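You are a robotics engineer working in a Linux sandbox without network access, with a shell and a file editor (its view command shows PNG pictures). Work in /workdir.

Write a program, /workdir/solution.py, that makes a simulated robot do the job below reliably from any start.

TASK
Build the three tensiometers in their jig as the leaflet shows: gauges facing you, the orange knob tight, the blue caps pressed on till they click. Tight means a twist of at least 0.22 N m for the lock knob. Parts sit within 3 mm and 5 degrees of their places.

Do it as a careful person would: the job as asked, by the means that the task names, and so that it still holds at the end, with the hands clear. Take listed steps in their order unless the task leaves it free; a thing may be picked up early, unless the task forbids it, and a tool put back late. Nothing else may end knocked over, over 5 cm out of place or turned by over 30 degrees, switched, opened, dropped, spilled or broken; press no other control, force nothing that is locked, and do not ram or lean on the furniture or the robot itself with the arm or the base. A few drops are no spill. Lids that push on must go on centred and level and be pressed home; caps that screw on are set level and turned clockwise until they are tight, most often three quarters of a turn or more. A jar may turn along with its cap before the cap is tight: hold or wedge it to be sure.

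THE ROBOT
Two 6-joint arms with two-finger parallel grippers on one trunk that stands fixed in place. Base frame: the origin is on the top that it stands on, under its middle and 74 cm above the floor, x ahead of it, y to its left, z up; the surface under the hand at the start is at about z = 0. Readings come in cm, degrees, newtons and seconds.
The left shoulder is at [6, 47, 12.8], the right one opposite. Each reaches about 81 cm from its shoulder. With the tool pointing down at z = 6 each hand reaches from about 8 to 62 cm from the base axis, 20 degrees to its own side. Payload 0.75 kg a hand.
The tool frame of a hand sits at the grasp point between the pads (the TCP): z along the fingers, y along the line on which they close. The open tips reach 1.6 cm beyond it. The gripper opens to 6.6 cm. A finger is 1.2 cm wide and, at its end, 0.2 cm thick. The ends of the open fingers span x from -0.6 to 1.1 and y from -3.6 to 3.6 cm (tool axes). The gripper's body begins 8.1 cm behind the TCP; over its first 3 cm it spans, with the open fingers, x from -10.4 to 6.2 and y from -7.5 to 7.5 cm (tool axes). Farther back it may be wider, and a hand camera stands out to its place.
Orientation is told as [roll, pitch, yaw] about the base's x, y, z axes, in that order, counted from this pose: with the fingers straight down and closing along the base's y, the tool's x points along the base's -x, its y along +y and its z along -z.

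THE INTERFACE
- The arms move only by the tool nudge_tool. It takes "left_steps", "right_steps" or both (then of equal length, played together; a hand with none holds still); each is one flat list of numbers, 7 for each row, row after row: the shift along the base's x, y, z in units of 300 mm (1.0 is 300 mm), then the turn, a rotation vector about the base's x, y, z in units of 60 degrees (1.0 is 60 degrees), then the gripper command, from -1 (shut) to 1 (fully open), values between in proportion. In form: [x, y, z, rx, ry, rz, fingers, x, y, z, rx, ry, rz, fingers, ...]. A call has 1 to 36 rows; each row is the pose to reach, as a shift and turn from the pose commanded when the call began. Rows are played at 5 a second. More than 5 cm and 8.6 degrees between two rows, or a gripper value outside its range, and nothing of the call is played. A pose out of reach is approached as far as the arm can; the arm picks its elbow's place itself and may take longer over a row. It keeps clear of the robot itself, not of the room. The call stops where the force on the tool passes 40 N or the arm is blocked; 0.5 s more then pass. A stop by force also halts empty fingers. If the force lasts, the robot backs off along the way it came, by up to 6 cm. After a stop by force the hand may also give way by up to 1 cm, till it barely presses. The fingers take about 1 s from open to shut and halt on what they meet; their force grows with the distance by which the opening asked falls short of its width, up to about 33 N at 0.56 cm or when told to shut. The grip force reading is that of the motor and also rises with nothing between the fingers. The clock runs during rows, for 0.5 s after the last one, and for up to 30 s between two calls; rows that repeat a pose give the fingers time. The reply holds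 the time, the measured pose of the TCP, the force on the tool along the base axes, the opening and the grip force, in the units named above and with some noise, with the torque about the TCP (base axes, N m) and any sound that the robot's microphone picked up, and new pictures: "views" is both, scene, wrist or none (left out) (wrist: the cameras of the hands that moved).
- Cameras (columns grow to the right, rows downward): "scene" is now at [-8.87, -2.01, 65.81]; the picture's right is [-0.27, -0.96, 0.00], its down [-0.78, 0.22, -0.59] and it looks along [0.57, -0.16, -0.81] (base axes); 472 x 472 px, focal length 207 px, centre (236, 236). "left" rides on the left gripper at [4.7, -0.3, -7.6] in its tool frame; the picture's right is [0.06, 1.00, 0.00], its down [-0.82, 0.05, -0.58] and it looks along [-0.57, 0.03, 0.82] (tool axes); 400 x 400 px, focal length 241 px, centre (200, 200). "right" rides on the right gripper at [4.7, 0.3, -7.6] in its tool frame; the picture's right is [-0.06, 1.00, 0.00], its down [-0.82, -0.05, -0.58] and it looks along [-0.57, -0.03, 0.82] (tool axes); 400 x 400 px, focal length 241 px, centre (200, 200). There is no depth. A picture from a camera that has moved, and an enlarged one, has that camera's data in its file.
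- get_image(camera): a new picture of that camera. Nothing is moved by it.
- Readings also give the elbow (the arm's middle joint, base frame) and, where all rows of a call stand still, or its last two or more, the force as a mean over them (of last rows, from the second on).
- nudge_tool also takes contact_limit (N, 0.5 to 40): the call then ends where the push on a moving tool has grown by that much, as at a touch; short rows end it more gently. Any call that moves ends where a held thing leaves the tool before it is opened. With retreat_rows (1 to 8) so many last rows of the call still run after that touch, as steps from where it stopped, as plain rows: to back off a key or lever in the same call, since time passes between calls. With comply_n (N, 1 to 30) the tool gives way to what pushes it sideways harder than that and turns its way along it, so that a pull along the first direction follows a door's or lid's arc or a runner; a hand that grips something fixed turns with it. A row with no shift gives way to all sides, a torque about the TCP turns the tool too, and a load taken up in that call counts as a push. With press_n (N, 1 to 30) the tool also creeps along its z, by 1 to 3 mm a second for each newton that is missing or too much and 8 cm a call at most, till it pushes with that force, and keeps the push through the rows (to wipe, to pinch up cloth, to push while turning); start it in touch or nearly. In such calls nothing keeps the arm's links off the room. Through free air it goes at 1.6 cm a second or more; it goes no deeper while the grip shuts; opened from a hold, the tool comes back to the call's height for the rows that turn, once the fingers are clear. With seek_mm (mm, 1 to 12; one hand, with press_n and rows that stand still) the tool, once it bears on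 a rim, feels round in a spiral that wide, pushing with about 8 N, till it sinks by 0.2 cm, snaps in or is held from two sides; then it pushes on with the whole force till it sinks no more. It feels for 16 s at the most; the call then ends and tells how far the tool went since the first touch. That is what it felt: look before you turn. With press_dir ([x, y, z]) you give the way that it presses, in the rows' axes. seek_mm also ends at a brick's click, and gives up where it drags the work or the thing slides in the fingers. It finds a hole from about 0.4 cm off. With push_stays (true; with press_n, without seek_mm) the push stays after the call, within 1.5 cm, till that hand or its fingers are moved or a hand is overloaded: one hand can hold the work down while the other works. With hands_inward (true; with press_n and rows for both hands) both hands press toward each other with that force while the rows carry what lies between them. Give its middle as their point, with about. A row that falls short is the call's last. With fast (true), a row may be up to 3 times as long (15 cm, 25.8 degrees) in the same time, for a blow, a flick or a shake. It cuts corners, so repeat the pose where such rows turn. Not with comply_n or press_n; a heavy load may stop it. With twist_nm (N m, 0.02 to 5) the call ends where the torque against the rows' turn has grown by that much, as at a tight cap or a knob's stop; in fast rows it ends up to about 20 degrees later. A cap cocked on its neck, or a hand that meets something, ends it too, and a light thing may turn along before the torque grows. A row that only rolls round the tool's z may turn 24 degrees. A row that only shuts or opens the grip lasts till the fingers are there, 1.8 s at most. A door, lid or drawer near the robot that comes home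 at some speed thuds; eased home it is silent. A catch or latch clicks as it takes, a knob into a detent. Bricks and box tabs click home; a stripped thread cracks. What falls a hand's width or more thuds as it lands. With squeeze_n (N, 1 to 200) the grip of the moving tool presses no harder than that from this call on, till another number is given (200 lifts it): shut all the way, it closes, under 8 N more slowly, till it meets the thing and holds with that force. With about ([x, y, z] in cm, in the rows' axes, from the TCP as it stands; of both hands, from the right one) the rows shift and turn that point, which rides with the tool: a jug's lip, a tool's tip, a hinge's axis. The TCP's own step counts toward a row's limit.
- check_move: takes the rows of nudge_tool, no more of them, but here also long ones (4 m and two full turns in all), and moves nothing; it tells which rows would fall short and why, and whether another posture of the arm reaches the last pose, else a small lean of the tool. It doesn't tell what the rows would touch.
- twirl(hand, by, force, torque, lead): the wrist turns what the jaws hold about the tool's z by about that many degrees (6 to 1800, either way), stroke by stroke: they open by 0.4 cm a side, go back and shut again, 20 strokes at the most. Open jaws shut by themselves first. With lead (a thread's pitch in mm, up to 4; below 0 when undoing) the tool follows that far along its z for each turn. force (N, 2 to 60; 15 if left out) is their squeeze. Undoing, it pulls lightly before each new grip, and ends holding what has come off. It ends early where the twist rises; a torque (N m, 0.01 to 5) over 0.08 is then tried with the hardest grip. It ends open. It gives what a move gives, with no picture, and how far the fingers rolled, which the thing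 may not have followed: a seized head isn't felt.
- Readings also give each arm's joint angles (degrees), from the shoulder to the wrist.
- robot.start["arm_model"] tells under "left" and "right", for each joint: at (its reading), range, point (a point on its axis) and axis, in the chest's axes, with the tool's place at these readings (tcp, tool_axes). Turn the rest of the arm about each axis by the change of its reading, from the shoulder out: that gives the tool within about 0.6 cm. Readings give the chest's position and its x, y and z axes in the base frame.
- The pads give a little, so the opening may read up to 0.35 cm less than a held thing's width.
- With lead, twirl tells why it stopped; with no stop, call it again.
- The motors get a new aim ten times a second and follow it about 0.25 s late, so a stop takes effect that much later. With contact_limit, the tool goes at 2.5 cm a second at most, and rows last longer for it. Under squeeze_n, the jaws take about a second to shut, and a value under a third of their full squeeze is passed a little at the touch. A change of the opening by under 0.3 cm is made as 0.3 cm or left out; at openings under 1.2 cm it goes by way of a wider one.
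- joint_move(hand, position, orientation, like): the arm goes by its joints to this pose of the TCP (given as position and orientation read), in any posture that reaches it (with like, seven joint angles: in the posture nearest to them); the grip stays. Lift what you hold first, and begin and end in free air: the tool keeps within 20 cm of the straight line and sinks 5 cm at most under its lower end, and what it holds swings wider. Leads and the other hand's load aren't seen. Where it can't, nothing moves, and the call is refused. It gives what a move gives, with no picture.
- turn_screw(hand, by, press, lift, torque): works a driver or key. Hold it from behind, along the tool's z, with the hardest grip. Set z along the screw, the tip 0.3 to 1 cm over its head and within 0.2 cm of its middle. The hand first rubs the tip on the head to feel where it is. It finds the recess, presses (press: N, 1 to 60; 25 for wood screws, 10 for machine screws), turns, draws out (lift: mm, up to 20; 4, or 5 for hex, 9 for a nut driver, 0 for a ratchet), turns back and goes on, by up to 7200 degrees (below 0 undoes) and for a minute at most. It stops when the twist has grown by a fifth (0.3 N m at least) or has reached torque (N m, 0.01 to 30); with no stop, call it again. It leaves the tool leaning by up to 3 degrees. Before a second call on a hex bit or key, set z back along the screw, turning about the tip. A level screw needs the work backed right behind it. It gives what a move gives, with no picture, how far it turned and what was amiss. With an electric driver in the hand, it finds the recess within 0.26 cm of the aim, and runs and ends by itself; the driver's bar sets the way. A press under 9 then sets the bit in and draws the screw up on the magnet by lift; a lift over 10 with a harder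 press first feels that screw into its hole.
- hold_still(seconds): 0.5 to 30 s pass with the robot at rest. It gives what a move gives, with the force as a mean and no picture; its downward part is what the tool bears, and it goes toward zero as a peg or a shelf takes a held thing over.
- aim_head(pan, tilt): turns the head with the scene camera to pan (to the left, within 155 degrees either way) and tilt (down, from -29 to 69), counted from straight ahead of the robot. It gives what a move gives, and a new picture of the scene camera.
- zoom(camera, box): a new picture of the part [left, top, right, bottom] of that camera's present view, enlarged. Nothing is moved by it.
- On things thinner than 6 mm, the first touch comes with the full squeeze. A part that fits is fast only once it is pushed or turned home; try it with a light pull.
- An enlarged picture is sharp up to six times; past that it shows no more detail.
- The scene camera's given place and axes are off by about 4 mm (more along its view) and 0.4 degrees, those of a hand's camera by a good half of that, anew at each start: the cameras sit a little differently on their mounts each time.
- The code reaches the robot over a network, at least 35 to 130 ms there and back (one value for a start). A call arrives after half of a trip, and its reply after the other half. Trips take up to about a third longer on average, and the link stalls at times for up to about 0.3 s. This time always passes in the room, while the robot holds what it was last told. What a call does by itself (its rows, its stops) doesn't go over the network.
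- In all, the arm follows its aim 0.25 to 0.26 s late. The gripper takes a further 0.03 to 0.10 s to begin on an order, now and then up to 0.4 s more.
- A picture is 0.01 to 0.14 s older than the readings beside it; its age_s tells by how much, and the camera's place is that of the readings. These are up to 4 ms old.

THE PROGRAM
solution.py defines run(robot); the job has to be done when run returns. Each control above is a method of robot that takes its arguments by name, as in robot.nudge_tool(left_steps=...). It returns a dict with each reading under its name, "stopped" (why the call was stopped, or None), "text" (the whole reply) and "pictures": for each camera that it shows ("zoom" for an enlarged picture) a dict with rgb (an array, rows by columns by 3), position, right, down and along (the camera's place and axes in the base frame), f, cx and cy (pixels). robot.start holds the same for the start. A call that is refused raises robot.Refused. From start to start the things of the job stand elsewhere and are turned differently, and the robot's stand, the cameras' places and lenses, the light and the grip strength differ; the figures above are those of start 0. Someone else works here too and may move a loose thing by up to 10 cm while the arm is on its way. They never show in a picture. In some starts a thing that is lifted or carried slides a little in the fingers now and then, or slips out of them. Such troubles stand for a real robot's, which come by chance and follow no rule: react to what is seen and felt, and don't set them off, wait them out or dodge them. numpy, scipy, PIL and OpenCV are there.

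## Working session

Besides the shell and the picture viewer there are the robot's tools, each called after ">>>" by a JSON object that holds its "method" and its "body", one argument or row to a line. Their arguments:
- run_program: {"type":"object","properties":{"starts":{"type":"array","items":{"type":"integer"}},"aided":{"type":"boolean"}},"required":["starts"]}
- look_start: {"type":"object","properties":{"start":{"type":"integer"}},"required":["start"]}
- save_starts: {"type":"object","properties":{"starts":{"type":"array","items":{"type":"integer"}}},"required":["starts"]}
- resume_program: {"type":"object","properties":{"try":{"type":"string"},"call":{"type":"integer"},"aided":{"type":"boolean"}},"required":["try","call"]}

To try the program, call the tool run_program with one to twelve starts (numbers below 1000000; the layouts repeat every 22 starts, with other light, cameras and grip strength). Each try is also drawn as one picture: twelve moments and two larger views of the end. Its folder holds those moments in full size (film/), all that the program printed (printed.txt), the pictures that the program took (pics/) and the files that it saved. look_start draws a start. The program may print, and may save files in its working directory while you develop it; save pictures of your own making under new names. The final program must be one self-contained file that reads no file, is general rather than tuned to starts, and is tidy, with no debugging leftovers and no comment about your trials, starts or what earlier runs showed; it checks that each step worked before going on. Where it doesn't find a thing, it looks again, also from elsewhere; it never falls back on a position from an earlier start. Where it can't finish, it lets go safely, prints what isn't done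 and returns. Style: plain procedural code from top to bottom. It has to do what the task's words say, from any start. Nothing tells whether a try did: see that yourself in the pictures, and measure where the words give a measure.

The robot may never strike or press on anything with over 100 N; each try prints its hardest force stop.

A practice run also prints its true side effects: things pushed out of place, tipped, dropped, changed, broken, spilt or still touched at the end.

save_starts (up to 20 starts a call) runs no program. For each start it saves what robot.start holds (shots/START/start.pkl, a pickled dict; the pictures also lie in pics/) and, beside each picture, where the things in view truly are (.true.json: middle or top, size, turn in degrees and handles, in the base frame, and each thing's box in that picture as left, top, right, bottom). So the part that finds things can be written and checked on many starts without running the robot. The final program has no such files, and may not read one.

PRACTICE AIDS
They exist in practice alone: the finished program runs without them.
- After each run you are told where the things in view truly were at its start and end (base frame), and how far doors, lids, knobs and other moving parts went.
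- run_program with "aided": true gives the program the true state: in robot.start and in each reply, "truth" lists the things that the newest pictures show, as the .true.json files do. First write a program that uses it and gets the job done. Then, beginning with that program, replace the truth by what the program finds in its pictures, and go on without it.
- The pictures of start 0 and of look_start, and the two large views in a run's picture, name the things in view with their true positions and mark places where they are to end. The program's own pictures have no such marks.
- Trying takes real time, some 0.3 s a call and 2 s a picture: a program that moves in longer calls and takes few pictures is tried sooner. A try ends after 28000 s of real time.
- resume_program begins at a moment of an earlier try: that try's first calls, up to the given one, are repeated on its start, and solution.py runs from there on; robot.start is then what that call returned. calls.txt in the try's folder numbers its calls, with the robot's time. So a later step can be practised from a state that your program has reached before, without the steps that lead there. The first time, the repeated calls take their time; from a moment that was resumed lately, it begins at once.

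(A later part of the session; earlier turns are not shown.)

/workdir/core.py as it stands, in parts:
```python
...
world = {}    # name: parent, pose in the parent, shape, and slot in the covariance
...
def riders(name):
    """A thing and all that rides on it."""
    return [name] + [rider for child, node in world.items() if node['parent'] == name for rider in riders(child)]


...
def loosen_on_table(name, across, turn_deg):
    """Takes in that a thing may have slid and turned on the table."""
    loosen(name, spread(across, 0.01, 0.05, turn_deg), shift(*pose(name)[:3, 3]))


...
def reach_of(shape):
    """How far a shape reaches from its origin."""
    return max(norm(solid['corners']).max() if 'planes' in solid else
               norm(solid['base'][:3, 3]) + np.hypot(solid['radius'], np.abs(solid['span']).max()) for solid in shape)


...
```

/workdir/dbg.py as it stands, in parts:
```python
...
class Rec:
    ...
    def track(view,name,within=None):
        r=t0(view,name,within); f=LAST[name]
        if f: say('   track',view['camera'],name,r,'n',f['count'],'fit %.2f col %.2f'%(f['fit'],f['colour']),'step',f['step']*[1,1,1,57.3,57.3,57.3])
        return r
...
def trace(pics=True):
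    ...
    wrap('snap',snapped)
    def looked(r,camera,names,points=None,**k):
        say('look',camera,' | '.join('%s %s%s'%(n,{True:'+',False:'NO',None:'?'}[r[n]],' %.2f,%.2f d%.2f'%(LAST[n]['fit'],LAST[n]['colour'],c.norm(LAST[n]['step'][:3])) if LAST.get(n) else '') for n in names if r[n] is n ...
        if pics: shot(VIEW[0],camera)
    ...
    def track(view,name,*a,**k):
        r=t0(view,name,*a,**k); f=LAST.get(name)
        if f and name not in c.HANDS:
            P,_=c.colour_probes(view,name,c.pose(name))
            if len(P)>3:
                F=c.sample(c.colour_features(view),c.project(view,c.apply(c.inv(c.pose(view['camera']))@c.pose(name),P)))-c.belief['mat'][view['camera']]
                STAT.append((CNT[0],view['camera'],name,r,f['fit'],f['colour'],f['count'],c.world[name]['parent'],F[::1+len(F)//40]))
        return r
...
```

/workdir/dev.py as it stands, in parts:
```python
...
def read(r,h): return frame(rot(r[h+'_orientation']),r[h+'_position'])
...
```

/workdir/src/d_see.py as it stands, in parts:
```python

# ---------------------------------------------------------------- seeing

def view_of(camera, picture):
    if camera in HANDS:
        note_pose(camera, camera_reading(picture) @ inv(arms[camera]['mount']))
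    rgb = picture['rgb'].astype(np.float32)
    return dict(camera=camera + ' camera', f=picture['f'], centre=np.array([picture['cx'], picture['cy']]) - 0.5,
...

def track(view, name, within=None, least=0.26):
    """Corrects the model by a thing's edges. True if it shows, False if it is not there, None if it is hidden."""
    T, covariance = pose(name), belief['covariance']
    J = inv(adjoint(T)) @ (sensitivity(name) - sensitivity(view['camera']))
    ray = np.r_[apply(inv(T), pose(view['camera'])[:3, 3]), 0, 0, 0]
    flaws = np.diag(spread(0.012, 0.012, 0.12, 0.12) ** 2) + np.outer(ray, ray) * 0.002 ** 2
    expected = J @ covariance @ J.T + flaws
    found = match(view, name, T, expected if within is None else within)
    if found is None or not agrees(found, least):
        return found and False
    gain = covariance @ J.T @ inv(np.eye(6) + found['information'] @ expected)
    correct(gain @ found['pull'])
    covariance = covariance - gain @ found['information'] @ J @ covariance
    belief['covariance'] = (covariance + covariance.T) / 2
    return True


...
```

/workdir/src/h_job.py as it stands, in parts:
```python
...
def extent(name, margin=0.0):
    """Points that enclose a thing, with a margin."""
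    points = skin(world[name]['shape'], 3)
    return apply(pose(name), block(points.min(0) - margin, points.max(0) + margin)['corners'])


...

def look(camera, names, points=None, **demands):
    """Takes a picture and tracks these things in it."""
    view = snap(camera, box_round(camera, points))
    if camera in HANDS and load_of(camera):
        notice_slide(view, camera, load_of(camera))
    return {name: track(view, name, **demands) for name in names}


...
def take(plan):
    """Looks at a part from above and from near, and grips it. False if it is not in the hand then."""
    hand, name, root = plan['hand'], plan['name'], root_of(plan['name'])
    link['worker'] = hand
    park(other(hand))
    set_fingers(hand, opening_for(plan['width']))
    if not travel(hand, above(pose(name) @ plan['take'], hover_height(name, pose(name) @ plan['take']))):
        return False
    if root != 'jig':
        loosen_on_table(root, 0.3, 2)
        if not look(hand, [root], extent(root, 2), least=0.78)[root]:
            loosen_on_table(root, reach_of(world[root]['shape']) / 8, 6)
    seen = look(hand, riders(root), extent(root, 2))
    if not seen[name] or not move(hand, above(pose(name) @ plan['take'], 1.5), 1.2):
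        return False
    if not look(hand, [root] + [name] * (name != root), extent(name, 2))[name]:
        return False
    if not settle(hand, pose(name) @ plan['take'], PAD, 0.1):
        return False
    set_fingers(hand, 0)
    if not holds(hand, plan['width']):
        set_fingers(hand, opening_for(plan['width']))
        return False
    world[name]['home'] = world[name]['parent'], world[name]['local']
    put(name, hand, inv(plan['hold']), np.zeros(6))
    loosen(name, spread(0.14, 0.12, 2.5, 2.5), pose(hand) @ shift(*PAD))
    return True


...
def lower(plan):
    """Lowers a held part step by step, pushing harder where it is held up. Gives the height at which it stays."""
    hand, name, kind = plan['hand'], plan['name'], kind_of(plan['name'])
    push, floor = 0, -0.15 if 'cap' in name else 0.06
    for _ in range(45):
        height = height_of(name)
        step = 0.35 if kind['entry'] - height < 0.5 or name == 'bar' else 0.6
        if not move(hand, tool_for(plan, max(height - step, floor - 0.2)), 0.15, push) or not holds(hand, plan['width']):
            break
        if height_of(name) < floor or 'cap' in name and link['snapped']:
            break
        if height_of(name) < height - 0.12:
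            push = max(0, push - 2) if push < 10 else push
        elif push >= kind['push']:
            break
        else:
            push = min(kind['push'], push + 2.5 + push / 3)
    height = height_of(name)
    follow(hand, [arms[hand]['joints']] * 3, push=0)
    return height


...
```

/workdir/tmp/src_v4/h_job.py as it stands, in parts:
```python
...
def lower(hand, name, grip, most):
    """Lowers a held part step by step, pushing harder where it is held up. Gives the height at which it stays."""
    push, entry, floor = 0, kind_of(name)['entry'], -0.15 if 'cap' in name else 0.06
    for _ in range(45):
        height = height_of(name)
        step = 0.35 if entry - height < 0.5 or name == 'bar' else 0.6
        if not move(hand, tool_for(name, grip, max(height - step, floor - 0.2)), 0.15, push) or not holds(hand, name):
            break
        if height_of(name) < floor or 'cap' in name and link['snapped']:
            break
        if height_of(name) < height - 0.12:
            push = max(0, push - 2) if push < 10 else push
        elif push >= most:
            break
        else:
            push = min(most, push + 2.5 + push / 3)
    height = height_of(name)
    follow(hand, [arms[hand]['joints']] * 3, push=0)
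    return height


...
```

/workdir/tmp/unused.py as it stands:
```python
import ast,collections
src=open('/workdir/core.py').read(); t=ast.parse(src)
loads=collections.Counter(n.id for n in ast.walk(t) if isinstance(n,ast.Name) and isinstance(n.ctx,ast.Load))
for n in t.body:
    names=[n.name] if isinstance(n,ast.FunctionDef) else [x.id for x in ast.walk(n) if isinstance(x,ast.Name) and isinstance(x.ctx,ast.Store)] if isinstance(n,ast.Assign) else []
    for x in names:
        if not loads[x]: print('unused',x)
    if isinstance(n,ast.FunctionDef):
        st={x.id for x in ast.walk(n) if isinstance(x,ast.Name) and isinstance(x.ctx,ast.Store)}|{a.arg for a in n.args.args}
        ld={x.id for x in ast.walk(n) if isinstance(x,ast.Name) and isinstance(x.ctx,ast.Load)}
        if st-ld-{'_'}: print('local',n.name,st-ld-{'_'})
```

```bash
cd /workdir && python3 - <<'E'
def sub(f,a,b):
    f='src/'+f; s=open(f).read(); assert s.count(a)==1,(f,a,s.count(a)); open(f,'w').write(s.replace(a,b))
h='h_job.py'
sub(h,"""        if not look(hand, [root], extent(root, 2), least=0.78)[root]:
            loosen_on_table(root, reach_of(world[root]['shape']) / 8, 6)
    seen = look(hand, riders(root), extent(root, 2))
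""","""    # The bar's long edges fit even where it has been pushed along its length, so it has to fit well or be searched for.
    least = 0.8 if name == 'bar' and 'last seen' not in world[name] else LEAST_FIT
    seen = look(hand, riders(root), extent(root, 2), least)
""")
sub(h,"def look(camera, names, points=None, **demands):","def look(camera, names, points=None, least=LEAST_FIT):")
sub(h,"track(view, name, **demands)","track(view, name, least=least)")
sub('d_see.py',"least=0.26","least=LEAST_FIT")
sub('d_see.py',"""- seeing

""","""- seeing

LEAST_FIT = 0.26   # the share of a thing's edges that must show for it to count as seen


""")
sub(h,"""        step = 0.35 if kind['entry'] - height < 0.5 or name == 'bar' else 0.6
""","""        step = 0.35 if kind['entry'] - height < 0.5 or name == 'bar' else 0.6
        most = kind['push'] if height < 0.5 else min(kind['push'], 8)
""")
sub(h,"elif push >= kind['push']:","elif push >= most:")
sub(h,"push = min(kind['push'], push + 2.5","push = min(most, push + 2.5")
E
python3 build.py; sed -i 's/def looked(r,camera,names,points=None,\*\*k):/def looked(r,camera,names,*a,**k):/' dbg.py;  ./lg.sh 043_start88 201 272 190 | grep -v "text: *$" | awk '/  move/ && /push None/ {next} {print}' | head -60
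```

```text
201 look scene jig + 0.80,0.98 d0.00 | yellow shaft + 0.97,1.00 d0.02 
201 CHECK ['right', 'yellow shaft'] True
201 FIT yellow shaft True [-0.01  0.02  0.01 -0.1  -0.04 -0.2 ] t 329.90
201 CHECKPOINT green shaft 201
201 PLAN green shaft left at [34.05 21.34  1.57] tilt 0 (head 63 lean 57 z 12.6) (head -60 lean 57 z 17.6) spin 0 w 2.20
202 travel right True t 340.60 q [  0. -18.  96.  -1.  92.  -4.] miss [ 0.14 -0.09 -0.13]
203 fingers left 4.00 3.95 0.00
204 travel left True t 347.40 q [ -63.   36.   76.   43.  106. -129.] miss [ 0.16 -0.07 -0.13]
205 look left shaft board ? | green shaft + 0.83,1.00 d0.09 
207 look left shaft board ? | green shaft + 0.85,1.00 d0.04 
209 fingers left 0 2.04 33.10
209 TAKE ['green shaft'] True
210   move l  miss [-0.19  0.17 -0.03] 0.5deg push 0.00 F [0.0, -0.3, -3.4] h -1.59 gap 2.04
210 LIFT ['green shaft'] True
211 look scene jig + 0.80,0.98 d0.00 | tip 2 + 0.85,1.00 d0.05 
213 travel left True t 364.40 q [-73.  51.  38.  18.  37. -21.] miss [-0.29  0.03 -0.01]
214 look left jig + 0.79,1.00 d0.10 | tip 2 ? | green shaft + 0.84,1.00 d0.29 
215 look scene jig + 0.80,0.99 d0.01 | tip 2 + 0.83,1.00 d0.01 | green shaft ? 
218 look left jig + 0.78,1.00 d0.04 | tip 2 ? | green shaft + 0.80,1.00 d0.04 
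226 LINE_UP ['green shaft'] True
227   move l  miss [-0.09 -0.13  0.13] 0.2deg push 0.00 F [2.9, -15.4, 1.5] h 1.59 gap 2.04
228   move l  miss [-0.09 -0.2   0.34] 0.5deg push 0.00 F [3.9, -14.3, 1.5] h 1.58 gap 2.04
229   move l  miss [ 0.09 -0.19  0.33] 0.8deg push 2.50 F [-1.3, 2.6, 4.2] h 1.57 gap 2.04
230   move l  miss [-0.05 -0.22  0.35] 0.8deg push 5.83 F [-0.6, -0.1, 4.3] h 1.57 gap 2.04
231   move l  miss [ 0.03 -0.03  0.36] 0.4deg push 8.00 F [-2.1, 7.2, 4.8] h 1.57 gap 2.04
232 LOWER ['green shaft'] 1.57
233   move l  miss [ 0.01  0.18 -0.27] 0.4deg push 0.00 F [-3.4, 9.3, -3.6] h 2.36 gap 2.04
233 LIFT ['green shaft'] True
234 look left jig + 0.75,1.00 d0.01 | tip 2 ? | green shaft + 0.82,1.00 d0.01 
235 look scene jig + 0.80,0.99 d0.02 | tip 2 ? | green shaft ? 
238 look left jig + 0.78,1.00 d0.02 | tip 2 ? | green shaft + 0.84,1.00 d0.02 
241 LINE_UP ['green shaft'] True
242   move l  miss [-0.09 -0.2   0.11] 0.6deg push 0.00 F [0.1, -2.4, 4.3] h 1.56 gap 2.04
243   move l  miss [ 0.14 -0.18  0.34] 0.6deg push 0.00 F [-0.9, 2.5, 3.5] h 1.56 gap 2.04
244   move l  miss [ 0.04 -0.1   0.36] 0.3deg push 2.50 F [0.9, -5.4, 2.5] h 1.56 gap 2.04
245   move l  miss [ 0.12 -0.13  0.34] 0.7deg push 5.83 F [4.3, -11.9, 6.5] h 1.56 gap 2.04
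246   move l  miss [-0.02 -0.23  0.37] 0.6deg push 8.00 F [-2.1, 8.3, 4.5] h 1.58 gap 2.04
247 LOWER ['green shaft'] 1.58
248   move l  miss [-0.18  0.03 -0.22] 0.4deg push 0.00 F [-3.4, 12.2, -3.4] h 2.50 gap 2.04
248 LIFT ['green shaft'] True
249 look left jig + 0.80,1.00 d0.02 | tip 2 ? | green shaft + 0.81,1.00 d0.03 
250 look scene jig + 0.79,0.99 d0.03 | tip 2 ? | green shaft ? 
252 look left jig + 0.78,1.00 d0.01 | tip 2 ? | green shaft + 0.82,1.00 d0.02 
260 LINE_UP ['green shaft'] True
261   move l  miss [ 0.05 -0.1  -0.03] 0.1deg push 0.00 F [-1.0, 4.9, 0.8] h 1.47 gap 2.04
262   move l  miss [-0.07 -0.17  0.13] 0.4deg push 0.00 F [4.5, -14.5, 1.0] h 1.25 gap 2.04
263   move l  miss [-0.01 -0.1  -0.1 ] 0.4deg push 0.00 F [4.4, -15.8, 0.8] h 0.80 gap 2.04
264   move l  miss [ 0.08 -0.21  0.01] 0.7deg push 0.00 F [0.7, -5.6, 2.1] h 0.21 gap 2.04
265   move l  miss [ 0.22 -0.17  0.2 ] 1.0deg push 0.00 F [1.3, -1.6, 2.7] h 0.06 gap 2.04
266   move l  miss [ 0.2  -0.25  0.18] 0.9deg push 0.00 F [-0.1, 2.3, 3.0] h 0.04 gap 2.04
267 LOWER ['green shaft'] 0.04
268   move l  miss [ 0.14 -0.09 -0.05] 0.3deg push 0.00 F [4.8, -14.3, 1.5] h 0.06 gap 2.04
269 fingers left 4.00 4.04 0.10
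270 INSERT ['green shaft'] True
271 look left jig + 0.78,1.00 d0.02 | green shaft + 0.79,1.00 d0.11 
272 look scene jig + 0.78,0.99 d0.01 | green shaft ? 
272 CHECK ['left', 'green shaft'] True
272 FIT green shaft True [ 0.21 -0.18  0.04 -1.34 -0.77  0.05] t 426.30
272 CHECKPOINT bar 272
272 PLAN bar right at [ 15.54 -15.58  -0.01] tilt 0 (head 86 lean 0 z 2.0) (head 90 lean -0 z 12.6) spin 0 w 4.00
```

```bash
cd /workdir && python3 tmp/unused.py; awk 'length>125' core.py; cp core.py tmp/core_044.py; diff tmp/core_043.py core.py | grep '^[<>]' | head -90; cat solution.py
```

```text
unused run
> LEAST_FIT = 0.26   # the share of a thing's edges that must show for it to count as seen
> 
> 
< def track(view, name, within=None, least=0.26):
> def track(view, name, within=None, least=LEAST_FIT):
> TUMBLED = spread(0.3, 0.3, 6, 6)
>     eye = pose(view['camera'])[:3, 3]
<             length = fitted['count'] * norm(T[:3, 3] - pose(view['camera'])[:3, 3]) / view['f']
<             if clearance(apply(T, whole), things) < 0.8 and clearance(apply(T, whole), things, table=False) > -0.8:
<                 found.append((fitted['fit'] ** 2 * fitted['colour'] * group_fit(view, name) * np.sqrt(length), T, view))
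>             length = fitted['count'] * norm(T[:3, 3] - eye) / view['f']
>             score = fitted['fit'] ** 2 * fitted['colour'] * group_fit(view, name) * np.sqrt(length)
>             sunk = max(0, -apply(T, whole)[:, 2].min())
>             T = shift(*(eye - T[:3, 3]) * sunk / (eye[2] - T[2, 3])) @ T
>             if abs(clearance(apply(T, whole), things)) < 0.8:
>                 found.append((score / (1 + (sunk / 1.5) ** 4), T, view))
< def adopt(name, T, view, deviations):
<     """Enters a thing in the model where a view shows it."""
<     put(name, None, T, deviations)
> def flat(T):
>     return frame(Z * yaw_of(T), T[:3, 3] * (1, 1, 0))
> 
> 
> def adopt(name, T, view):
>     """Enters a thing in the model where a view shows it; one that is about upright on the table stands flat."""
>     if tilt_of(T) < 25 * DEG and T[2, 3] < 0.5:
>         put(name, None, flat(T), np.zeros(6))
>     else:
>         put(name, None, T, TUMBLED)
<     return adopt(name, frame(Z * yaw_of(T), T[:3, 3] * (1, 1, 0)), view, np.zeros(6))
>     return adopt(name, flat(T), view)
<                  falls=[UPRIGHT, frame(Y * np.pi / 2)],
>                  falls=[UPRIGHT] + [frame(Y * np.pi / 2) @ frame(Z * roll * DEG) for roll in (0, 45, -45)],
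< def look(camera, names, points=None):
> def look(camera, names, points=None, least=LEAST_FIT):
<     return {name: track(view, name) for name in names}
>     return {name: track(view, name, least=least) for name in names}
<     ways, deviations = kind_of(name)['rests'] + kind_of(name)['falls'], spread(0.3, 0.3, 6, 6)
>     ways = kind_of(name)['rests'] + kind_of(name)['falls']
<         put(name, None, T, deviations)
>         put(name, None, T, TUMBLED)
<         if nearer and adopt(name, *best_of(nearer), deviations):
>         if nearer and adopt(name, *best_of(nearer)):
<     seen = look(hand, riders(root), extent(root, 2))
>     # The bar's long edges fit even where it has been pushed along its length, so it has to fit well or be searched for.
>     least = 0.8 if name == 'bar' and 'last seen' not in world[name] else LEAST_FIT
>     seen = look(hand, riders(root), extent(root, 2), least)
>         most = kind['push'] if height < 0.5 else min(kind['push'], 8)
<         elif push >= kind['push']:
>         elif push >= most:
<             push = min(kind['push'], push + 2.5 + push / 3)
>             push = min(most, push + 2.5 + push / 3)
<     """Sets a seated shaft upright over its socket, and the bar to the back of its play, against the gauges' droop."""
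>     """Sets a seated shaft upright over its socket. Pushes the bar to the back of its play with one finger,
>     for the gauges' weight will lean the shafts to the front."""
<         move(hand, shift(0.25) @ pose(hand), push=0)
>         attach(name, 'jig')
>         middle = pose(hand)
>         set_fingers(hand, 5.0)
>         for goal in (shift(0.95) @ middle, middle):
>             move(hand, goal, 0.2, push=0)
import sys; sys.path.insert(0, '/workdir')
import dbg, core as c
dbg.trace(); dbg.LIMIT[0]=2000
def run(robot):
    try:
        c.run(dbg.Rec(robot))
    except dbg.Enough:
        print('call limit')
    finally:
        dbg.dump()
```

>>> {"method": "run_program", "body": {
  "starts": [14,16,17,19,20,28,32,33,34,35,37,40]
}}

```text
start 14: the program ran to its end; ended at 1227 s after 708 calls; force stops 0; side effects: none; picture: runs/044_start14/film.png
truly, at the start (base frame, cm): porous tip middle [23.6, 23.1, 4.9], turned -143.0 degrees; tensiometer shaft middle [34.1, 23.2, 5.4], turned -143.0 degrees; gauge head middle [35.8, -35.8, 4.4], turned -81.0 degrees; porous tip middle [27.3, 18.1, 4.9], turned -143.0 degrees; tensiometer shaft middle [37.8, 18.2, 6.4], turned -143.0 degrees; gauge head middle [35.2, -42.3, 4.4], turned -104.0 degrees; porous tip middle [31.1, 13.1, 4.9], turned -143.0 degrees; tensiometer shaft middle [30.3, 28.1, 7.4], turned -143.0 degrees; gauge head middle [34.5, -49.6, 4.4], turned -89.0 degrees; steady bar middle [21.4, -10.3, 0.6], turned -90.0 degrees; filler cap middle [20.9, -30.8, 0.9], turned -166.0 degrees; filler cap middle [25.8, -36.2, 0.9], turned -167.0 degrees; filler cap middle [20.7, -39.0, 0.9], turned -176.0 degrees; lock knob middle [21.5, -48.6, 1.1], turned -142.0 degrees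; shaft board middle [30.7, 20.6, 1.8], turned -53.0 degrees; gauge board middle [35.0, -42.5, 1.5], turned -95.0 degrees
truly, at the end (base frame, cm): porous tip middle [30.5, -4.5, 4.9], turned -178.0 degrees; tensiometer shaft middle [30.5, -4.5, 10.4], turned 108.0 degrees; gauge head middle [29.3, -4.5, 15.2], turned -90.0 degrees; porous tip middle [30.5, -12.0, 4.9], turned 62.0 degrees; tensiometer shaft middle [30.5, -12.0, 11.4], turned 165.0 degrees; gauge head middle [29.3, -12.0, 17.2], turned -90.0 degrees; porous tip middle [30.5, -19.5, 4.9], turned 147.0 degrees; tensiometer shaft middle [30.5, -19.5, 12.4], turned 90.0 degrees; gauge head middle [29.3, -19.5, 19.2], turned -90.0 degrees; steady bar middle [30.6, -12.0, 11.1], turned -90.0 degrees; filler cap middle [30.1, -19.5, 22.0], turned -153.0 degrees; filler cap middle [30.2, -4.5, 17.9], turned -118.0 degrees; filler cap middle [30.2, -12.0, 19.9], turned -176.0 degrees; lock knob middle [30.5, -25.5, 12.7], turned -123.0 degrees; gauge board middle [34.7, -42.6, 1.5], turned -95.0 degrees; leaflet middle [59.6, -42.4, 13.3], turned -90.0 degrees
The three tensiometers are built.

start 16: the program ran to its end; ended at 1561 s after 790 calls; force stops 0; side effects: none; picture: runs/044_start16/film.png
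truly, at the start (base frame, cm): porous tip middle [28.6, 27.4, 4.9], turned 174.0 degrees; tensiometer shaft middle [36.3, 20.4, 5.4], turned 174.0 degrees; gauge head middle [39.6, -33.3, 4.4], turned -95.0 degrees; porous tip middle [27.9, 21.2, 4.9], turned 174.0 degrees; tensiometer shaft middle [35.7, 14.2, 6.4], turned 174.0 degrees; gauge head middle [37.4, -39.5, 4.4], turned -118.0 degrees; porous tip middle [27.3, 15.0, 4.9], turned 174.0 degrees; tensiometer shaft middle [36.9, 26.6, 7.4], turned 174.0 degrees; gauge head middle [34.9, -46.3, 4.4], turned -103.0 degrees; steady bar middle [20.5, -11.1, 0.6], turned -88.0 degrees; filler cap middle [11.0, -22.7, 0.9], turned -151.0 degrees; filler cap middle [11.0, -31.5, 0.9], turned -150.0 degrees; filler cap middle [23.7, -47.6, 0.9], turned 143.0 degrees; lock knob middle [25.3, -54.3, 1.1], turned 140.0 degrees; shaft board middle [32.1, 20.8, 1.8], turned -96.0 degrees; gauge board middle [37.1, -39.6, 1.5], turned -109.0 degrees
truly, at the end (base frame, cm): porous tip middle [30.5, -4.5, 4.9], turned 133.0 degrees; tensiometer shaft middle [30.5, -4.6, 10.4], turned 120.0 degrees; gauge head middle [29.3, -4.6, 15.2], turned -90.0 degrees; porous tip middle [30.5, -12.0, 4.9], turned 81.0 degrees; tensiometer shaft middle [30.5, -12.0, 11.4], turned 106.0 degrees; gauge head middle [29.3, -12.1, 17.2], turned -89.0 degrees; porous tip middle [30.5, -19.5, 4.9], turned 46.0 degrees; tensiometer shaft middle [30.4, -19.5, 12.4], turned 29.0 degrees; gauge head middle [29.3, -19.6, 19.2], turned -89.0 degrees; steady bar middle [30.6, -12.1, 11.1], turned -90.0 degrees; filler cap middle [30.1, -12.0, 19.9], turned 76.0 degrees; filler cap middle [30.1, -19.6, 21.9], turned 179.0 degrees; filler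 cap middle [30.1, -4.6, 17.9], turned -50.0 degrees; lock knob middle [30.5, -25.5, 12.7], turned -176.0 degrees; gauge board middle [36.9, -39.7, 1.5], turned -109.0 degrees; leaflet middle [60.8, -38.8, 13.3], turned -92.0 degrees
The three tensiometers are built.

start 17: the program ran to its end; ended at 1165 s after 655 calls; force stops 0; side effects: none; picture: runs/044_start17/film.png
truly, at the start (base frame, cm): porous tip middle [21.4, 26.6, 4.9], turned 169.0 degrees; tensiometer shaft middle [28.4, 18.8, 5.4], turned 169.0 degrees; gauge head middle [37.6, -37.2, 4.4], turned -66.0 degrees; porous tip middle [20.2, 20.5, 4.9], turned 169.0 degrees; tensiometer shaft middle [27.2, 12.8, 6.4], turned 169.0 degrees; gauge head middle [38.7, -43.7, 4.4], turned -89.0 degrees; porous tip middle [19.0, 14.4, 4.9], turned 169.0 degrees; tensiometer shaft middle [29.7, 24.9, 7.4], turned 169.0 degrees; gauge head middle [39.9, -50.9, 4.4], turned -74.0 degrees; steady bar middle [19.4, -8.1, 0.6], turned -87.0 degrees; filler cap middle [15.8, -28.4, 0.9], turned 176.0 degrees; filler cap middle [9.4, -27.1, 0.9], turned 162.0 degrees; filler cap middle [21.3, -37.8, 0.9], turned -141.0 degrees; lock knob middle [19.0, -53.8, 1.1], turned -154.0 degrees; shaft board middle [24.3, 19.7, 1.8], turned -101.0 degrees; gauge board middle [38.5, -43.9, 1.5], turned -80.0 degrees
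truly, at the end (base frame, cm): porous tip middle [30.5, -4.5, 4.9], turned 152.0 degrees; tensiometer shaft middle [30.4, -4.5, 10.4], turned 122.0 degrees; gauge head middle [29.3, -4.5, 15.2], turned -89.0 degrees; porous tip middle [30.5, -12.0, 4.9], turned 150.0 degrees; tensiometer shaft middle [30.4, -12.0, 11.4], turned 148.0 degrees; gauge head middle [29.3, -12.0, 17.2], turned -90.0 degrees; porous tip middle [30.5, -19.5, 4.9], turned 29.0 degrees; tensiometer shaft middle [30.5, -19.5, 12.4], turned -91.0 degrees; gauge head middle [29.3, -19.5, 19.2], turned -91.0 degrees; steady bar middle [30.6, -12.1, 11.1], turned -90.0 degrees; filler cap middle [30.1, -12.0, 19.9], turned 142.0 degrees; filler cap middle [30.1, -19.6, 22.0], turned 83.0 degrees; filler cap middle [30.2, -4.5, 17.9], turned 133.0 degrees; lock knob middle [30.5, -25.5, 12.7], turned -78.0 degrees; gauge board middle [38.3, -44.0, 1.5], turned -80.0 degrees; leaflet middle [58.6, -47.6, 13.3], turned -81.0 degrees
The three tensiometers are built.

start 19: the program ran to its end; ended at 1169 s after 706 calls; force stops 0; side effects: none; picture: runs/044_start19/film.png
truly, at the start (base frame, cm): porous tip middle [29.4, 27.0, 4.9], turned -153.0 degrees; tensiometer shaft middle [39.7, 25.4, 5.4], turned -153.0 degrees; gauge head middle [33.3, -27.1, 4.4], turned -65.0 degrees; porous tip middle [32.3, 21.5, 4.9], turned -153.0 degrees; tensiometer shaft middle [42.6, 19.9, 6.4], turned -153.0 degrees; gauge head middle [34.6, -33.6, 4.4], turned -88.0 degrees; porous tip middle [35.1, 16.0, 4.9], turned -153.0 degrees; tensiometer shaft middle [36.9, 30.9, 7.4], turned -153.0 degrees; gauge head middle [36.0, -40.7, 4.4], turned -73.0 degrees; steady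 bar middle [12.9, -8.5, 0.6], turned -82.0 degrees; filler cap middle [11.3, -28.5, 0.9], turned 169.0 degrees; filler cap middle [13.6, -33.3, 0.9], turned 148.0 degrees; filler cap middle [25.2, -33.2, 0.9], turned -160.0 degrees; lock knob middle [22.0, -49.8, 1.1], turned 149.0 degrees; shaft board middle [36.0, 23.4, 1.8], turned -63.0 degrees; gauge board middle [34.4, -33.8, 1.5], turned -79.0 degrees
truly, at the end (base frame, cm): porous tip middle [25.5, 0.5, 4.9], turned 164.0 degrees; tensiometer shaft middle [25.5, 0.5, 10.4], turned 119.0 degrees; gauge head middle [24.3, 0.5, 15.2], turned -89.0 degrees; porous tip middle [25.5, -7.0, 4.9], turned 133.0 degrees; tensiometer shaft middle [25.5, -7.0, 11.4], turned 150.0 degrees; gauge head middle [24.3, -6.9, 17.2], turned -90.0 degrees; porous tip middle [25.5, -14.5, 4.9], turned 73.0 degrees; tensiometer shaft middle [25.5, -14.4, 12.4], turned 133.0 degrees; gauge head middle [24.3, -14.4, 19.2], turned -91.0 degrees; steady bar middle [25.6, -6.9, 11.1], turned -90.0 degrees; filler cap middle [25.1, -14.4, 22.0], turned 107.0 degrees; filler cap middle [25.2, 0.5, 17.9], turned -98.0 degrees; filler cap middle [25.2, -6.9, 19.9], turned -172.0 degrees; lock knob middle [25.5, -20.5, 12.7], turned -168.0 degrees; gauge board middle [34.3, -33.7, 1.5], turned -78.0 degrees; leaflet middle [53.8, -41.6, 13.3], turned -91.0 degrees
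The three tensiometers are built.

start 20: the program ran to its end; ended at 1127 s after 650 calls; force stops 0; side effects: none; picture: runs/044_start20/film.png
truly, at the start (base frame, cm): porous tip middle [22.1, 14.1, 4.9], turned -155.0 degrees; tensiometer shaft middle [32.3, 12.0, 5.4], turned -155.0 degrees; gauge head middle [39.0, -48.4, 4.4], turned -67.0 degrees; porous tip middle [24.7, 8.5, 4.9], turned -155.0 degrees; tensiometer shaft middle [34.9, 6.4, 6.4], turned -155.0 degrees; gauge head middle [40.0, -54.9, 4.4], turned -90.0 degrees; porous tip middle [27.2, 2.9, 4.9], turned -155.0 degrees; tensiometer shaft middle [29.7, 17.6, 7.4], turned -155.0 degrees; gauge head middle [41.1, -62.1, 4.4], turned -75.0 degrees; steady bar middle [19.7, -20.1, 0.6], turned -87.0 degrees; filler cap middle [11.7, -34.4, 0.9], turned 143.0 degrees; filler cap middle [20.3, -45.7, 0.9], turned 143.0 degrees; filler cap middle [28.9, -43.9, 0.9], turned -158.0 degrees; lock knob middle [16.6, -54.8, 1.1], turned -156.0 degrees; leaflet middle [59.3, -46.0, 13.3], turned -94.0 degrees; gauge board middle [39.8, -55.1, 1.5], turned -81.0 degrees
truly, at the end (base frame, cm): porous tip middle [30.5, -14.5, 4.9], turned 90.0 degrees; tensiometer shaft middle [30.4, -14.4, 10.4], turned -178.0 degrees; gauge head middle [29.2, -14.4, 15.2], turned -89.0 degrees; porous tip middle [30.5, -22.0, 4.9], turned 134.0 degrees; tensiometer shaft middle [30.4, -22.0, 11.4], turned 179.0 degrees; gauge head middle [29.2, -21.9, 17.2], turned -91.0 degrees; porous tip middle [30.5, -29.5, 4.9], turned 92.0 degrees; tensiometer shaft middle [30.4, -29.5, 12.4], turned -91.0 degrees; gauge head middle [29.1, -29.5, 19.2], turned -91.0 degrees; steady bar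 middle [30.5, -21.9, 11.1], turned -90.0 degrees; filler cap middle [29.9, -29.5, 22.0], turned 89.0 degrees; filler cap middle [30.0, -14.4, 18.0], turned 159.0 degrees; filler cap middle [30.0, -21.9, 20.0], turned 170.0 degrees; lock knob middle [30.5, -35.5, 12.7], turned 174.0 degrees; gauge board middle [39.6, -55.0, 1.5], turned -81.0 degrees; leaflet middle [59.3, -46.0, 13.3], turned -94.0 degrees
The three tensiometers are built.

start 28: the program ran to its end; ended at 1151 s after 643 calls; force stops 0; side effects: none; picture: runs/044_start28/film.png
truly, at the start (base frame, cm): porous tip middle [33.9, 31.3, 4.9], turned 174.0 degrees; tensiometer shaft middle [41.6, 24.2, 5.4], turned 174.0 degrees; gauge head middle [37.4, -26.7, 4.4], turned -62.0 degrees; porous tip middle [33.2, 25.1, 4.9], turned 174.0 degrees; tensiometer shaft middle [40.9, 18.1, 6.4], turned 174.0 degrees; gauge head middle [38.9, -33.1, 4.4], turned -85.0 degrees; porous tip middle [32.6, 19.0, 4.9], turned 174.0 degrees; tensiometer shaft middle [42.2, 30.4, 7.4], turned 174.0 degrees; gauge head middle [40.6, -40.1, 4.4], turned -70.0 degrees; steady bar middle [17.4, -1.6, 0.6], turned -94.0 degrees; filler cap middle [14.2, -22.4, 0.9], turned 172.0 degrees; filler cap middle [9.5, -19.5, 0.9], turned -168.0 degrees; filler cap middle [16.0, -30.0, 0.9], turned 145.0 degrees; lock knob middle [19.2, -39.1, 1.1], turned 167.0 degrees; shaft board middle [37.4, 24.7, 1.8], turned -96.0 degrees; gauge board middle [38.7, -33.3, 1.5], turned -76.0 degrees
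truly, at the end (base frame, cm): porous tip middle [30.5, 5.4, 4.9], turned 137.0 degrees; tensiometer shaft middle [30.5, 5.5, 10.4], turned 120.0 degrees; gauge head middle [29.3, 5.5, 15.2], turned -90.0 degrees; porous tip middle [30.5, -2.0, 4.9], turned 150.0 degrees; tensiometer shaft middle [30.5, -2.0, 11.4], turned -134.0 degrees; gauge head middle [29.3, -2.0, 17.2], turned -89.0 degrees; porous tip middle [30.5, -9.6, 4.9], turned -167.0 degrees; tensiometer shaft middle [30.4, -9.5, 12.4], turned 149.0 degrees; gauge head middle [29.3, -9.5, 19.2], turned -90.0 degrees; steady bar middle [30.6, -1.9, 11.1], turned -90.0 degrees; filler cap middle [30.1, 5.5, 17.9], turned 113.0 degrees; filler cap middle [30.1, -9.6, 21.9], turned 107.0 degrees; filler cap middle [30.1, -2.0, 20.0], turned 43.0 degrees; lock knob middle [30.5, -15.5, 12.7], turned -166.0 degrees; gauge board middle [38.6, -33.3, 1.5], turned -77.0 degrees; leaflet middle [59.8, -39.2, 13.3], turned -86.0 degrees
The three tensiometers are built.

start 32: the program ran to its end; ended at 1225 s after 683 calls; force stops 0; side effects: none; picture: runs/044_start32/film.png
truly, at the start (base frame, cm): porous tip middle [30.0, 30.5, 4.9], turned 153.0 degrees; tensiometer shaft middle [34.7, 21.2, 5.4], turned 153.0 degrees; gauge head middle [28.9, -30.0, 4.4], turned -53.0 degrees; porous tip middle [27.2, 25.0, 4.9], turned 153.0 degrees; tensiometer shaft middle [31.9, 15.7, 6.4], turned 153.0 degrees; gauge head middle [31.4, -36.1, 4.4], turned -76.0 degrees; porous tip middle [24.4, 19.5, 4.9], turned 153.0 degrees; tensiometer shaft middle [37.5, 26.7, 7.4], turned 153.0 degrees; gauge head middle [34.2, -42.8, 4.4], turned -61.0 degrees; steady bar middle [12.6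, -6.0, 0.6], turned -85.0 degrees; filler cap middle [19.5, -25.0, 0.9], turned 174.0 degrees; filler cap middle [15.1, -25.1, 0.9], turned 168.0 degrees; filler cap middle [19.8, -31.6, 0.9], turned -176.0 degrees; lock knob middle [7.7, -33.1, 1.1], turned -171.0 degrees; shaft board middle [31.0, 23.1, 1.8], turned -117.0 degrees; gauge board middle [31.3, -36.3, 1.5], turned -67.0 degrees
truly, at the end (base frame, cm): porous tip middle [25.5, 0.5, 4.9], turned 115.0 degrees; tensiometer shaft middle [25.5, 0.6, 10.4], turned 102.0 degrees; gauge head middle [24.3, 0.6, 15.2], turned -91.0 degrees; porous tip middle [25.5, -7.0, 4.9], turned 92.0 degrees; tensiometer shaft middle [25.5, -7.0, 11.4], turned 103.0 degrees; gauge head middle [24.3, -6.9, 17.2], turned -90.0 degrees; porous tip middle [25.5, -14.5, 4.9], turned -163.0 degrees; tensiometer shaft middle [25.5, -14.6, 12.4], turned 76.0 degrees; gauge head middle [24.3, -14.6, 19.2], turned -90.0 degrees; steady bar middle [25.6, -6.9, 11.1], turned -90.0 degrees; filler cap middle [25.2, -6.9, 19.9], turned -145.0 degrees; filler cap middle [25.1, -14.6, 21.9], turned 100.0 degrees; filler cap middle [25.1, 0.6, 17.9], turned 148.0 degrees; lock knob middle [25.5, -20.5, 12.7], turned 6.0 degrees; gauge board middle [31.0, -36.4, 1.5], turned -67.0 degrees; leaflet middle [54.7, -43.8, 13.3], turned -90.0 degrees
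The three tensiometers are built.

start 33: the program ran to its end; ended at 1370 s after 817 calls; force stops 0; side effects: none; picture: runs/044_start33/film.png
truly, at the start (base frame, cm): porous tip middle [25.4, 25.3, 4.9], turned -160.0 degrees; tensiometer shaft middle [35.4, 22.3, 5.4], turned -160.0 degrees; gauge head middle [35.8, -33.3, 4.4], turned -75.0 degrees; porous tip middle [27.5, 19.5, 4.9], turned -160.0 degrees; tensiometer shaft middle [37.6, 16.5, 6.4], turned -160.0 degrees; gauge head middle [35.9, -39.9, 4.4], turned -98.0 degrees; porous tip middle [29.7, 13.6, 4.9], turned -160.0 degrees; tensiometer shaft middle [33.3, 28.2, 7.4], turned -160.0 degrees; gauge head middle [36.0, -47.1, 4.4], turned -83.0 degrees; steady bar middle [17.6, -8.1, 0.6], turned -81.0 degrees; filler cap middle [15.7, -32.0, 0.9], turned 163.0 degrees; filler cap middle [28.2, -39.9, 0.9], turned -175.0 degrees; filler cap middle [23.3, -32.2, 0.9], turned 165.0 degrees; lock knob middle [22.2, -53.4, 1.1], turned -176.0 degrees; shaft board middle [31.5, 20.9, 1.8], turned -70.0 degrees; gauge board middle [35.7, -40.0, 1.5], turned -89.0 degrees
truly, at the end (base frame, cm): porous tip middle [30.5, -4.5, 4.9], turned 164.0 degrees; tensiometer shaft middle [30.5, -4.5, 10.4], turned 120.0 degrees; gauge head middle [29.3, -4.5, 15.2], turned -90.0 degrees; porous tip middle [30.4, -12.0, 4.9], turned 76.0 degrees; tensiometer shaft middle [30.5, -12.0, 11.4], turned 150.0 degrees; gauge head middle [29.3, -12.0, 17.2], turned -90.0 degrees; porous tip middle [30.5, -19.5, 4.9], turned 58.0 degrees; tensiometer shaft middle [30.5, -19.5, 12.4], turned -74.0 degrees; gauge head middle [29.3, -19.5, 19.2], turned -90.0 degrees; steady bar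 middle [30.6, -12.0, 11.1], turned -90.0 degrees; filler cap middle [30.2, -12.0, 19.9], turned 120.0 degrees; filler cap middle [30.2, -19.5, 21.9], turned 147.0 degrees; filler cap middle [30.2, -4.5, 17.9], turned -146.0 degrees; lock knob middle [30.5, -25.5, 12.7], turned -141.0 degrees; gauge board middle [35.5, -40.1, 1.5], turned -88.0 degrees; leaflet middle [56.4, -42.7, 13.3], turned -98.0 degrees
The three tensiometers are built.

start 34: the program ran to its end; ended at 1302 s after 744 calls; force stops 0; side effects: none; picture: runs/044_start34/film.png
truly, at the start (base frame, cm): porous tip middle [24.4, 23.3, 4.9], turned 154.0 degrees; tensiometer shaft middle [29.2, 14.1, 5.4], turned 154.0 degrees; gauge head middle [31.0, -44.3, 4.4], turned -56.0 degrees; porous tip middle [21.6, 17.8, 4.9], turned 154.0 degrees; tensiometer shaft middle [26.4, 8.5, 6.4], turned 154.0 degrees; gauge head middle [33.2, -50.6, 4.4], turned -79.0 degrees; porous tip middle [18.9, 12.2, 4.9], turned 154.0 degrees; tensiometer shaft middle [31.9, 19.6, 7.4], turned 154.0 degrees; gauge head middle [35.7, -57.4, 4.4], turned -64.0 degrees; steady bar middle [18.7, -18.2, 0.6], turned -80.0 degrees; filler cap middle [30.7, -36.3, 0.9], turned -159.0 degrees; filler cap middle [20.5, -38.2, 0.9], turned 161.0 degrees; filler cap middle [15.4, -37.6, 0.9], turned 144.0 degrees; lock knob middle [14.8, -56.5, 1.1], turned 169.0 degrees; shaft board middle [25.4, 15.9, 1.8], turned -116.0 degrees; leaflet middle [59.2, -42.1, 13.3], turned -79.0 degrees
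truly, at the end (base frame, cm): porous tip middle [30.5, -9.5, 4.9], turned 149.0 degrees; tensiometer shaft middle [30.5, -9.5, 10.4], turned 104.0 degrees; gauge head middle [29.3, -9.5, 15.2], turned -89.0 degrees; porous tip middle [30.5, -17.0, 4.9], turned -164.0 degrees; tensiometer shaft middle [30.5, -17.0, 11.4], turned 121.0 degrees; gauge head middle [29.3, -17.0, 17.2], turned -90.0 degrees; porous tip middle [30.5, -24.5, 4.9], turned 30.0 degrees; tensiometer shaft middle [30.5, -24.5, 12.4], turned -136.0 degrees; gauge head middle [29.3, -24.5, 19.2], turned -91.0 degrees; steady bar middle [30.6, -16.9, 11.1], turned -90.0 degrees; filler cap middle [30.2, -17.0, 19.9], turned -178.0 degrees; filler cap middle [30.2, -9.5, 17.9], turned -169.0 degrees; filler cap middle [30.1, -24.5, 22.0], turned 103.0 degrees; lock knob middle [30.5, -30.5, 12.7], turned 165.0 degrees; gauge board middle [32.7, -50.6, 1.5], turned -69.0 degrees; leaflet middle [59.2, -42.1, 13.3], turned -79.0 degrees
The three tensiometers are built.

start 35: the program ran to its end; ended at 1105 s after 624 calls; force stops 0; side effects: none; picture: runs/044_start35/film.png
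truly, at the start (base frame, cm): porous tip middle [20.7, 10.0, 4.9], turned 176.0 degrees; tensiometer shaft middle [28.6, 3.2, 5.4], turned 176.0 degrees; gauge head middle [43.3, -52.9, 4.4], turned -78.0 degrees; porous tip middle [20.3, 3.8, 4.9], turned 176.0 degrees; tensiometer shaft middle [28.2, -2.9, 6.4], turned 176.0 degrees; gauge head middle [43.0, -59.5, 4.4], turned -101.0 degrees; porous tip middle [19.8, -2.4, 4.9], turned 176.0 degrees; tensiometer shaft middle [29.1, 9.4, 7.4], turned 176.0 degrees; gauge head middle [42.8, -66.8, 4.4], turned -86.0 degrees; steady bar middle [21.2, -25.9, 0.6], turned -109.0 degrees; filler cap middle [31.5, -45.8, 0.9], turned 158.0 degrees; filler cap middle [24.3, -52.4, 0.9], turned 169.0 degrees; filler cap middle [17.7, -54.0, 0.9], turned -154.0 degrees; lock knob middle [32.7, -56.4, 1.1], turned -143.0 degrees; gauge board middle [42.8, -59.7, 1.5], turned -92.0 degrees; leaflet middle [65.8, -58.9, 13.3], turned -84.0 degrees
truly, at the end (base frame, cm): porous tip middle [35.5, -19.5, 4.9], turned 166.0 degrees; tensiometer shaft middle [35.5, -19.5, 10.4], turned 144.0 degrees; gauge head middle [34.3, -19.6, 15.2], turned -89.0 degrees; porous tip middle [35.5, -27.0, 4.9], turned 120.0 degrees; tensiometer shaft middle [35.5, -27.0, 11.4], turned 135.0 degrees; gauge head middle [34.3, -26.9, 17.2], turned -90.0 degrees; porous tip middle [35.5, -34.5, 4.9], turned 75.0 degrees; tensiometer shaft middle [35.4, -34.5, 12.4], turned 121.0 degrees; gauge head middle [34.2, -34.6, 19.2], turned -88.0 degrees; steady bar middle [35.6, -26.9, 11.1], turned -90.0 degrees; filler cap middle [35.1, -19.6, 17.9], turned 158.0 degrees; filler cap middle [35.1, -26.9, 20.0], turned -172.0 degrees; filler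 cap middle [35.1, -34.5, 21.9], turned -104.0 degrees; lock knob middle [35.5, -40.5, 12.7], turned -92.0 degrees; gauge board middle [42.7, -59.8, 1.5], turned -92.0 degrees; leaflet middle [65.8, -58.9, 13.3], turned -84.0 degrees
The three tensiometers are built.

start 37: the program ran to its end; ended at 1311 s after 638 calls; force stops 0; side effects: none; picture: runs/044_start37/film.png
truly, at the start (base frame, cm): porous tip middle [32.9, 28.4, 4.9], turned 153.0 degrees; tensiometer shaft middle [37.6, 19.0, 5.4], turned 153.0 degrees; gauge head middle [41.0, -29.6, 4.4], turned -80.0 degrees; porous tip middle [30.1, 22.9, 4.9], turned 153.0 degrees; tensiometer shaft middle [34.7, 13.5, 6.4], turned 153.0 degrees; gauge head middle [40.5, -36.2, 4.4], turned -103.0 degrees; porous tip middle [27.3, 17.4, 4.9], turned 153.0 degrees; tensiometer shaft middle [40.4, 24.6, 7.4], turned 153.0 degrees; gauge head middle [40.0, -43.4, 4.4], turned -88.0 degrees; steady bar middle [15.4, -14.0, 0.6], turned -111.0 degrees; filler cap middle [17.3, -33.4, 0.9], turned 160.0 degrees; filler cap middle [21.7, -38.4, 0.9], turned -180.0 degrees; filler cap middle [10.0, -33.5, 0.9], turned 148.0 degrees; lock knob middle [28.6, -41.6, 1.1], turned -166.0 degrees; shaft board middle [33.8, 21.0, 1.8], turned -117.0 degrees; gauge board middle [40.3, -36.3, 1.5], turned -94.0 degrees
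truly, at the end (base frame, cm): porous tip middle [30.5, -4.5, 4.9], turned 105.0 degrees; tensiometer shaft middle [30.5, -4.5, 10.4], turned 122.0 degrees; gauge head middle [38.8, -23.3, 2.0], turned 93.0 degrees; porous tip middle [30.5, -12.0, 4.9], turned 165.0 degrees; tensiometer shaft middle [30.5, -12.0, 11.4], turned -179.0 degrees; gauge head middle [29.3, -4.5, 15.2], turned -90.0 degrees; porous tip middle [30.5, -19.5, 4.9], turned -101.0 degrees; tensiometer shaft middle [30.5, -19.5, 12.4], turned -2.0 degrees; gauge head middle [29.3, -12.0, 17.2], turned -90.0 degrees; steady bar middle [30.6, -11.9, 11.1], turned -90.0 degrees; filler cap middle [17.3, -33.4, 0.9], turned 160.0 degrees; filler cap middle [21.7, -38.4, 0.9], turned -180.0 degrees; filler cap middle [10.0, -33.5, 0.9], turned 148.0 degrees; lock knob middle [30.5, -25.5, 12.7], turned -125.0 degrees; gauge board middle [40.0, -36.4, 1.5], turned -94.0 degrees; leaflet middle [60.6, -43.4, 13.3], turned -95.0 degrees
Not done: head 2, cap 0, cap 1, cap 2

start 40: the program ran to its end; ended at 1190 s after 662 calls; force stops 0; side effects: none; picture: runs/044_start40/film.png
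truly, at the start (base frame, cm): porous tip middle [18.5, 30.1, 4.9], turned -165.0 degrees; tensiometer shaft middle [28.2, 26.4, 5.4], turned -165.0 degrees; gauge head middle [31.6, -31.4, 4.4], turned -59.0 degrees; porous tip middle [20.1, 24.1, 4.9], turned -165.0 degrees; tensiometer shaft middle [29.9, 20.4, 6.4], turned -165.0 degrees; gauge head middle [33.5, -37.7, 4.4], turned -82.0 degrees; porous tip middle [21.8, 18.1, 4.9], turned -165.0 degrees; tensiometer shaft middle [26.6, 32.3, 7.4], turned -165.0 degrees; gauge head middle [35.5, -44.7, 4.4], turned -67.0 degrees; steady bar middle [14.0, -5.6, 0.6], turned -83.0 degrees; filler cap middle [14.7, -27.5, 0.9], turned -164.0 degrees; filler cap middle [15.4, -32.6, 0.9], turned 174.0 degrees; filler cap middle [3.0, -30.9, 0.9], turned 162.0 degrees; lock knob middle [22.0, -32.8, 1.1], turned -152.0 degrees; shaft board middle [24.2, 25.2, 1.8], turned -75.0 degrees; gauge board middle [33.3, -37.9, 1.5], turned -73.0 degrees
truly, at the end (base frame, cm): porous tip middle [25.5, 0.5, 4.9], turned 164.0 degrees; tensiometer shaft middle [25.5, 0.5, 10.4], turned 180.0 degrees; gauge head middle [24.3, 0.5, 15.2], turned -91.0 degrees; porous tip middle [25.5, -7.0, 4.9], turned -136.0 degrees; tensiometer shaft middle [25.5, -7.0, 11.4], turned -167.0 degrees; gauge head middle [24.3, -7.0, 17.2], turned -91.0 degrees; porous tip middle [25.5, -14.5, 4.9], turned -165.0 degrees; tensiometer shaft middle [25.5, -14.5, 12.4], turned -177.0 degrees; gauge head middle [24.3, -14.5, 19.2], turned -90.0 degrees; steady bar middle [25.6, -6.9, 11.1], turned -90.0 degrees; filler cap middle [25.1, -7.0, 19.9], turned 162.0 degrees; filler cap middle [25.1, 0.5, 18.0], turned -96.0 degrees; filler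 cap middle [25.1, -14.5, 21.9], turned 9.0 degrees; lock knob middle [25.5, -20.5, 12.7], turned -170.0 degrees; gauge board middle [33.1, -38.0, 1.5], turned -73.0 degrees; leaflet middle [54.5, -42.7, 13.3], turned -90.0 degrees
The three tensiometers are built.
```

```bash
cd /workdir; cat > tmp/summ.sh <<'E'
#!/bin/bash
for d in /workdir/runs/$1_start*; do f=$d/log.txt; echo "== $(basename $d) lower: $(grep -c LOWER $f) lineupF: $(grep -c 'LINE_UP.*False' $f) takeF: $(grep -c 'TAKE .*False' $f) checkF: $(grep -c 'CHECK .*False' $f) travelF: $(grep -c 'travel.*False' $f) lay: $(grep -c LAY_DOWN $f) locate: $(grep -c LOCATE $f) none: $(grep -c 'PLAN.*none' $f) stops: $(grep -c 'STOPPED.*left the tool' $f) snaps: $(grep -c -i 'snap\|click' $f) bar: $(grep 'FIT bar' $f | tr -d '[' | awk '{print $5}')"; grep LOWER $f | awk '{h=$NF; if (h>0.3 && $0 !~ /knob/) printf "   %s;",$0}' | sed 's/LOWER//g' | cut -c1-300; done | grep -v '^$'
E
chmod +x tmp/summ.sh; tmp/summ.sh 044
```

```text
== 044_start14 lower: 17 lineupF: 0 takeF: 0 checkF: 0 travelF: 0 lay: 1 locate: 1 none: 0 stops: 1 snaps: 3 bar: 0.03
   214  ['green shaft'] 1.56;   233  ['green shaft'] 1.55;   246  ['green shaft'] 1.56;
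== 044_start16 lower: 14 lineupF: 0 takeF: 6 checkF: 0 travelF: 1 lay: 1 locate: 9 none: 2 stops: 1 snaps: 3 bar: 0.07
== 044_start17 lower: 14 lineupF: 0 takeF: 0 checkF: 0 travelF: 0 lay: 0 locate: 0 none: 0 stops: 0 snaps: 3 bar: 0.06
== 044_start19 lower: 15 lineupF: 0 takeF: 0 checkF: 0 travelF: 0 lay: 0 locate: 0 none: 0 stops: 0 snaps: 3 bar: 0.11
   304  ['bar'] 0.87;
== 044_start20 lower: 14 lineupF: 0 takeF: 0 checkF: 0 travelF: 0 lay: 1 locate: 1 none: 0 stops: 0 snaps: 3 bar: -0.03
== 044_start28 lower: 14 lineupF: 0 takeF: 1 checkF: 0 travelF: 0 lay: 0 locate: 1 none: 0 stops: 0 snaps: 3 bar: 0.07
== 044_start32 lower: 16 lineupF: 0 takeF: 1 checkF: 0 travelF: 0 lay: 0 locate: 1 none: 0 stops: 0 snaps: 3 bar: 0.1
== 044_start33 lower: 22 lineupF: 0 takeF: 1 checkF: 0 travelF: 0 lay: 0 locate: 1 none: 0 stops: 0 snaps: 3 bar: 0.13
   228  ['green shaft'] 1.68;   249  ['green shaft'] 1.67;   263  ['green shaft'] 1.63;   278  ['green shaft'] 1.65;   295  ['green shaft'] 1.61;   308  ['green shaft'] 1.63;   328  ['green shaft'] 1.63;   345  ['green shaft'] 1.61;
== 044_start34 lower: 15 lineupF: 0 takeF: 0 checkF: 0 travelF: 0 lay: 0 locate: 1 none: 0 stops: 0 snaps: 3 bar: 0.11
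   576  ['head 1'] 1.49;
== 044_start35 lower: 14 lineupF: 0 takeF: 1 checkF: 0 travelF: 0 lay: 0 locate: 1 none: 0 stops: 0 snaps: 3 bar: 0.06
== 044_start37 lower: 10 lineupF: 0 takeF: 2 checkF: 0 travelF: 0 lay: 1 locate: 17 none: 16 stops: 1 snaps: 0 bar: 0.1
== 044_start40 lower: 14 lineupF: 0 takeF: 0 checkF: 0 travelF: 0 lay: 0 locate: 0 none: 0 stops: 0 snaps: 3 bar: 0.09
```

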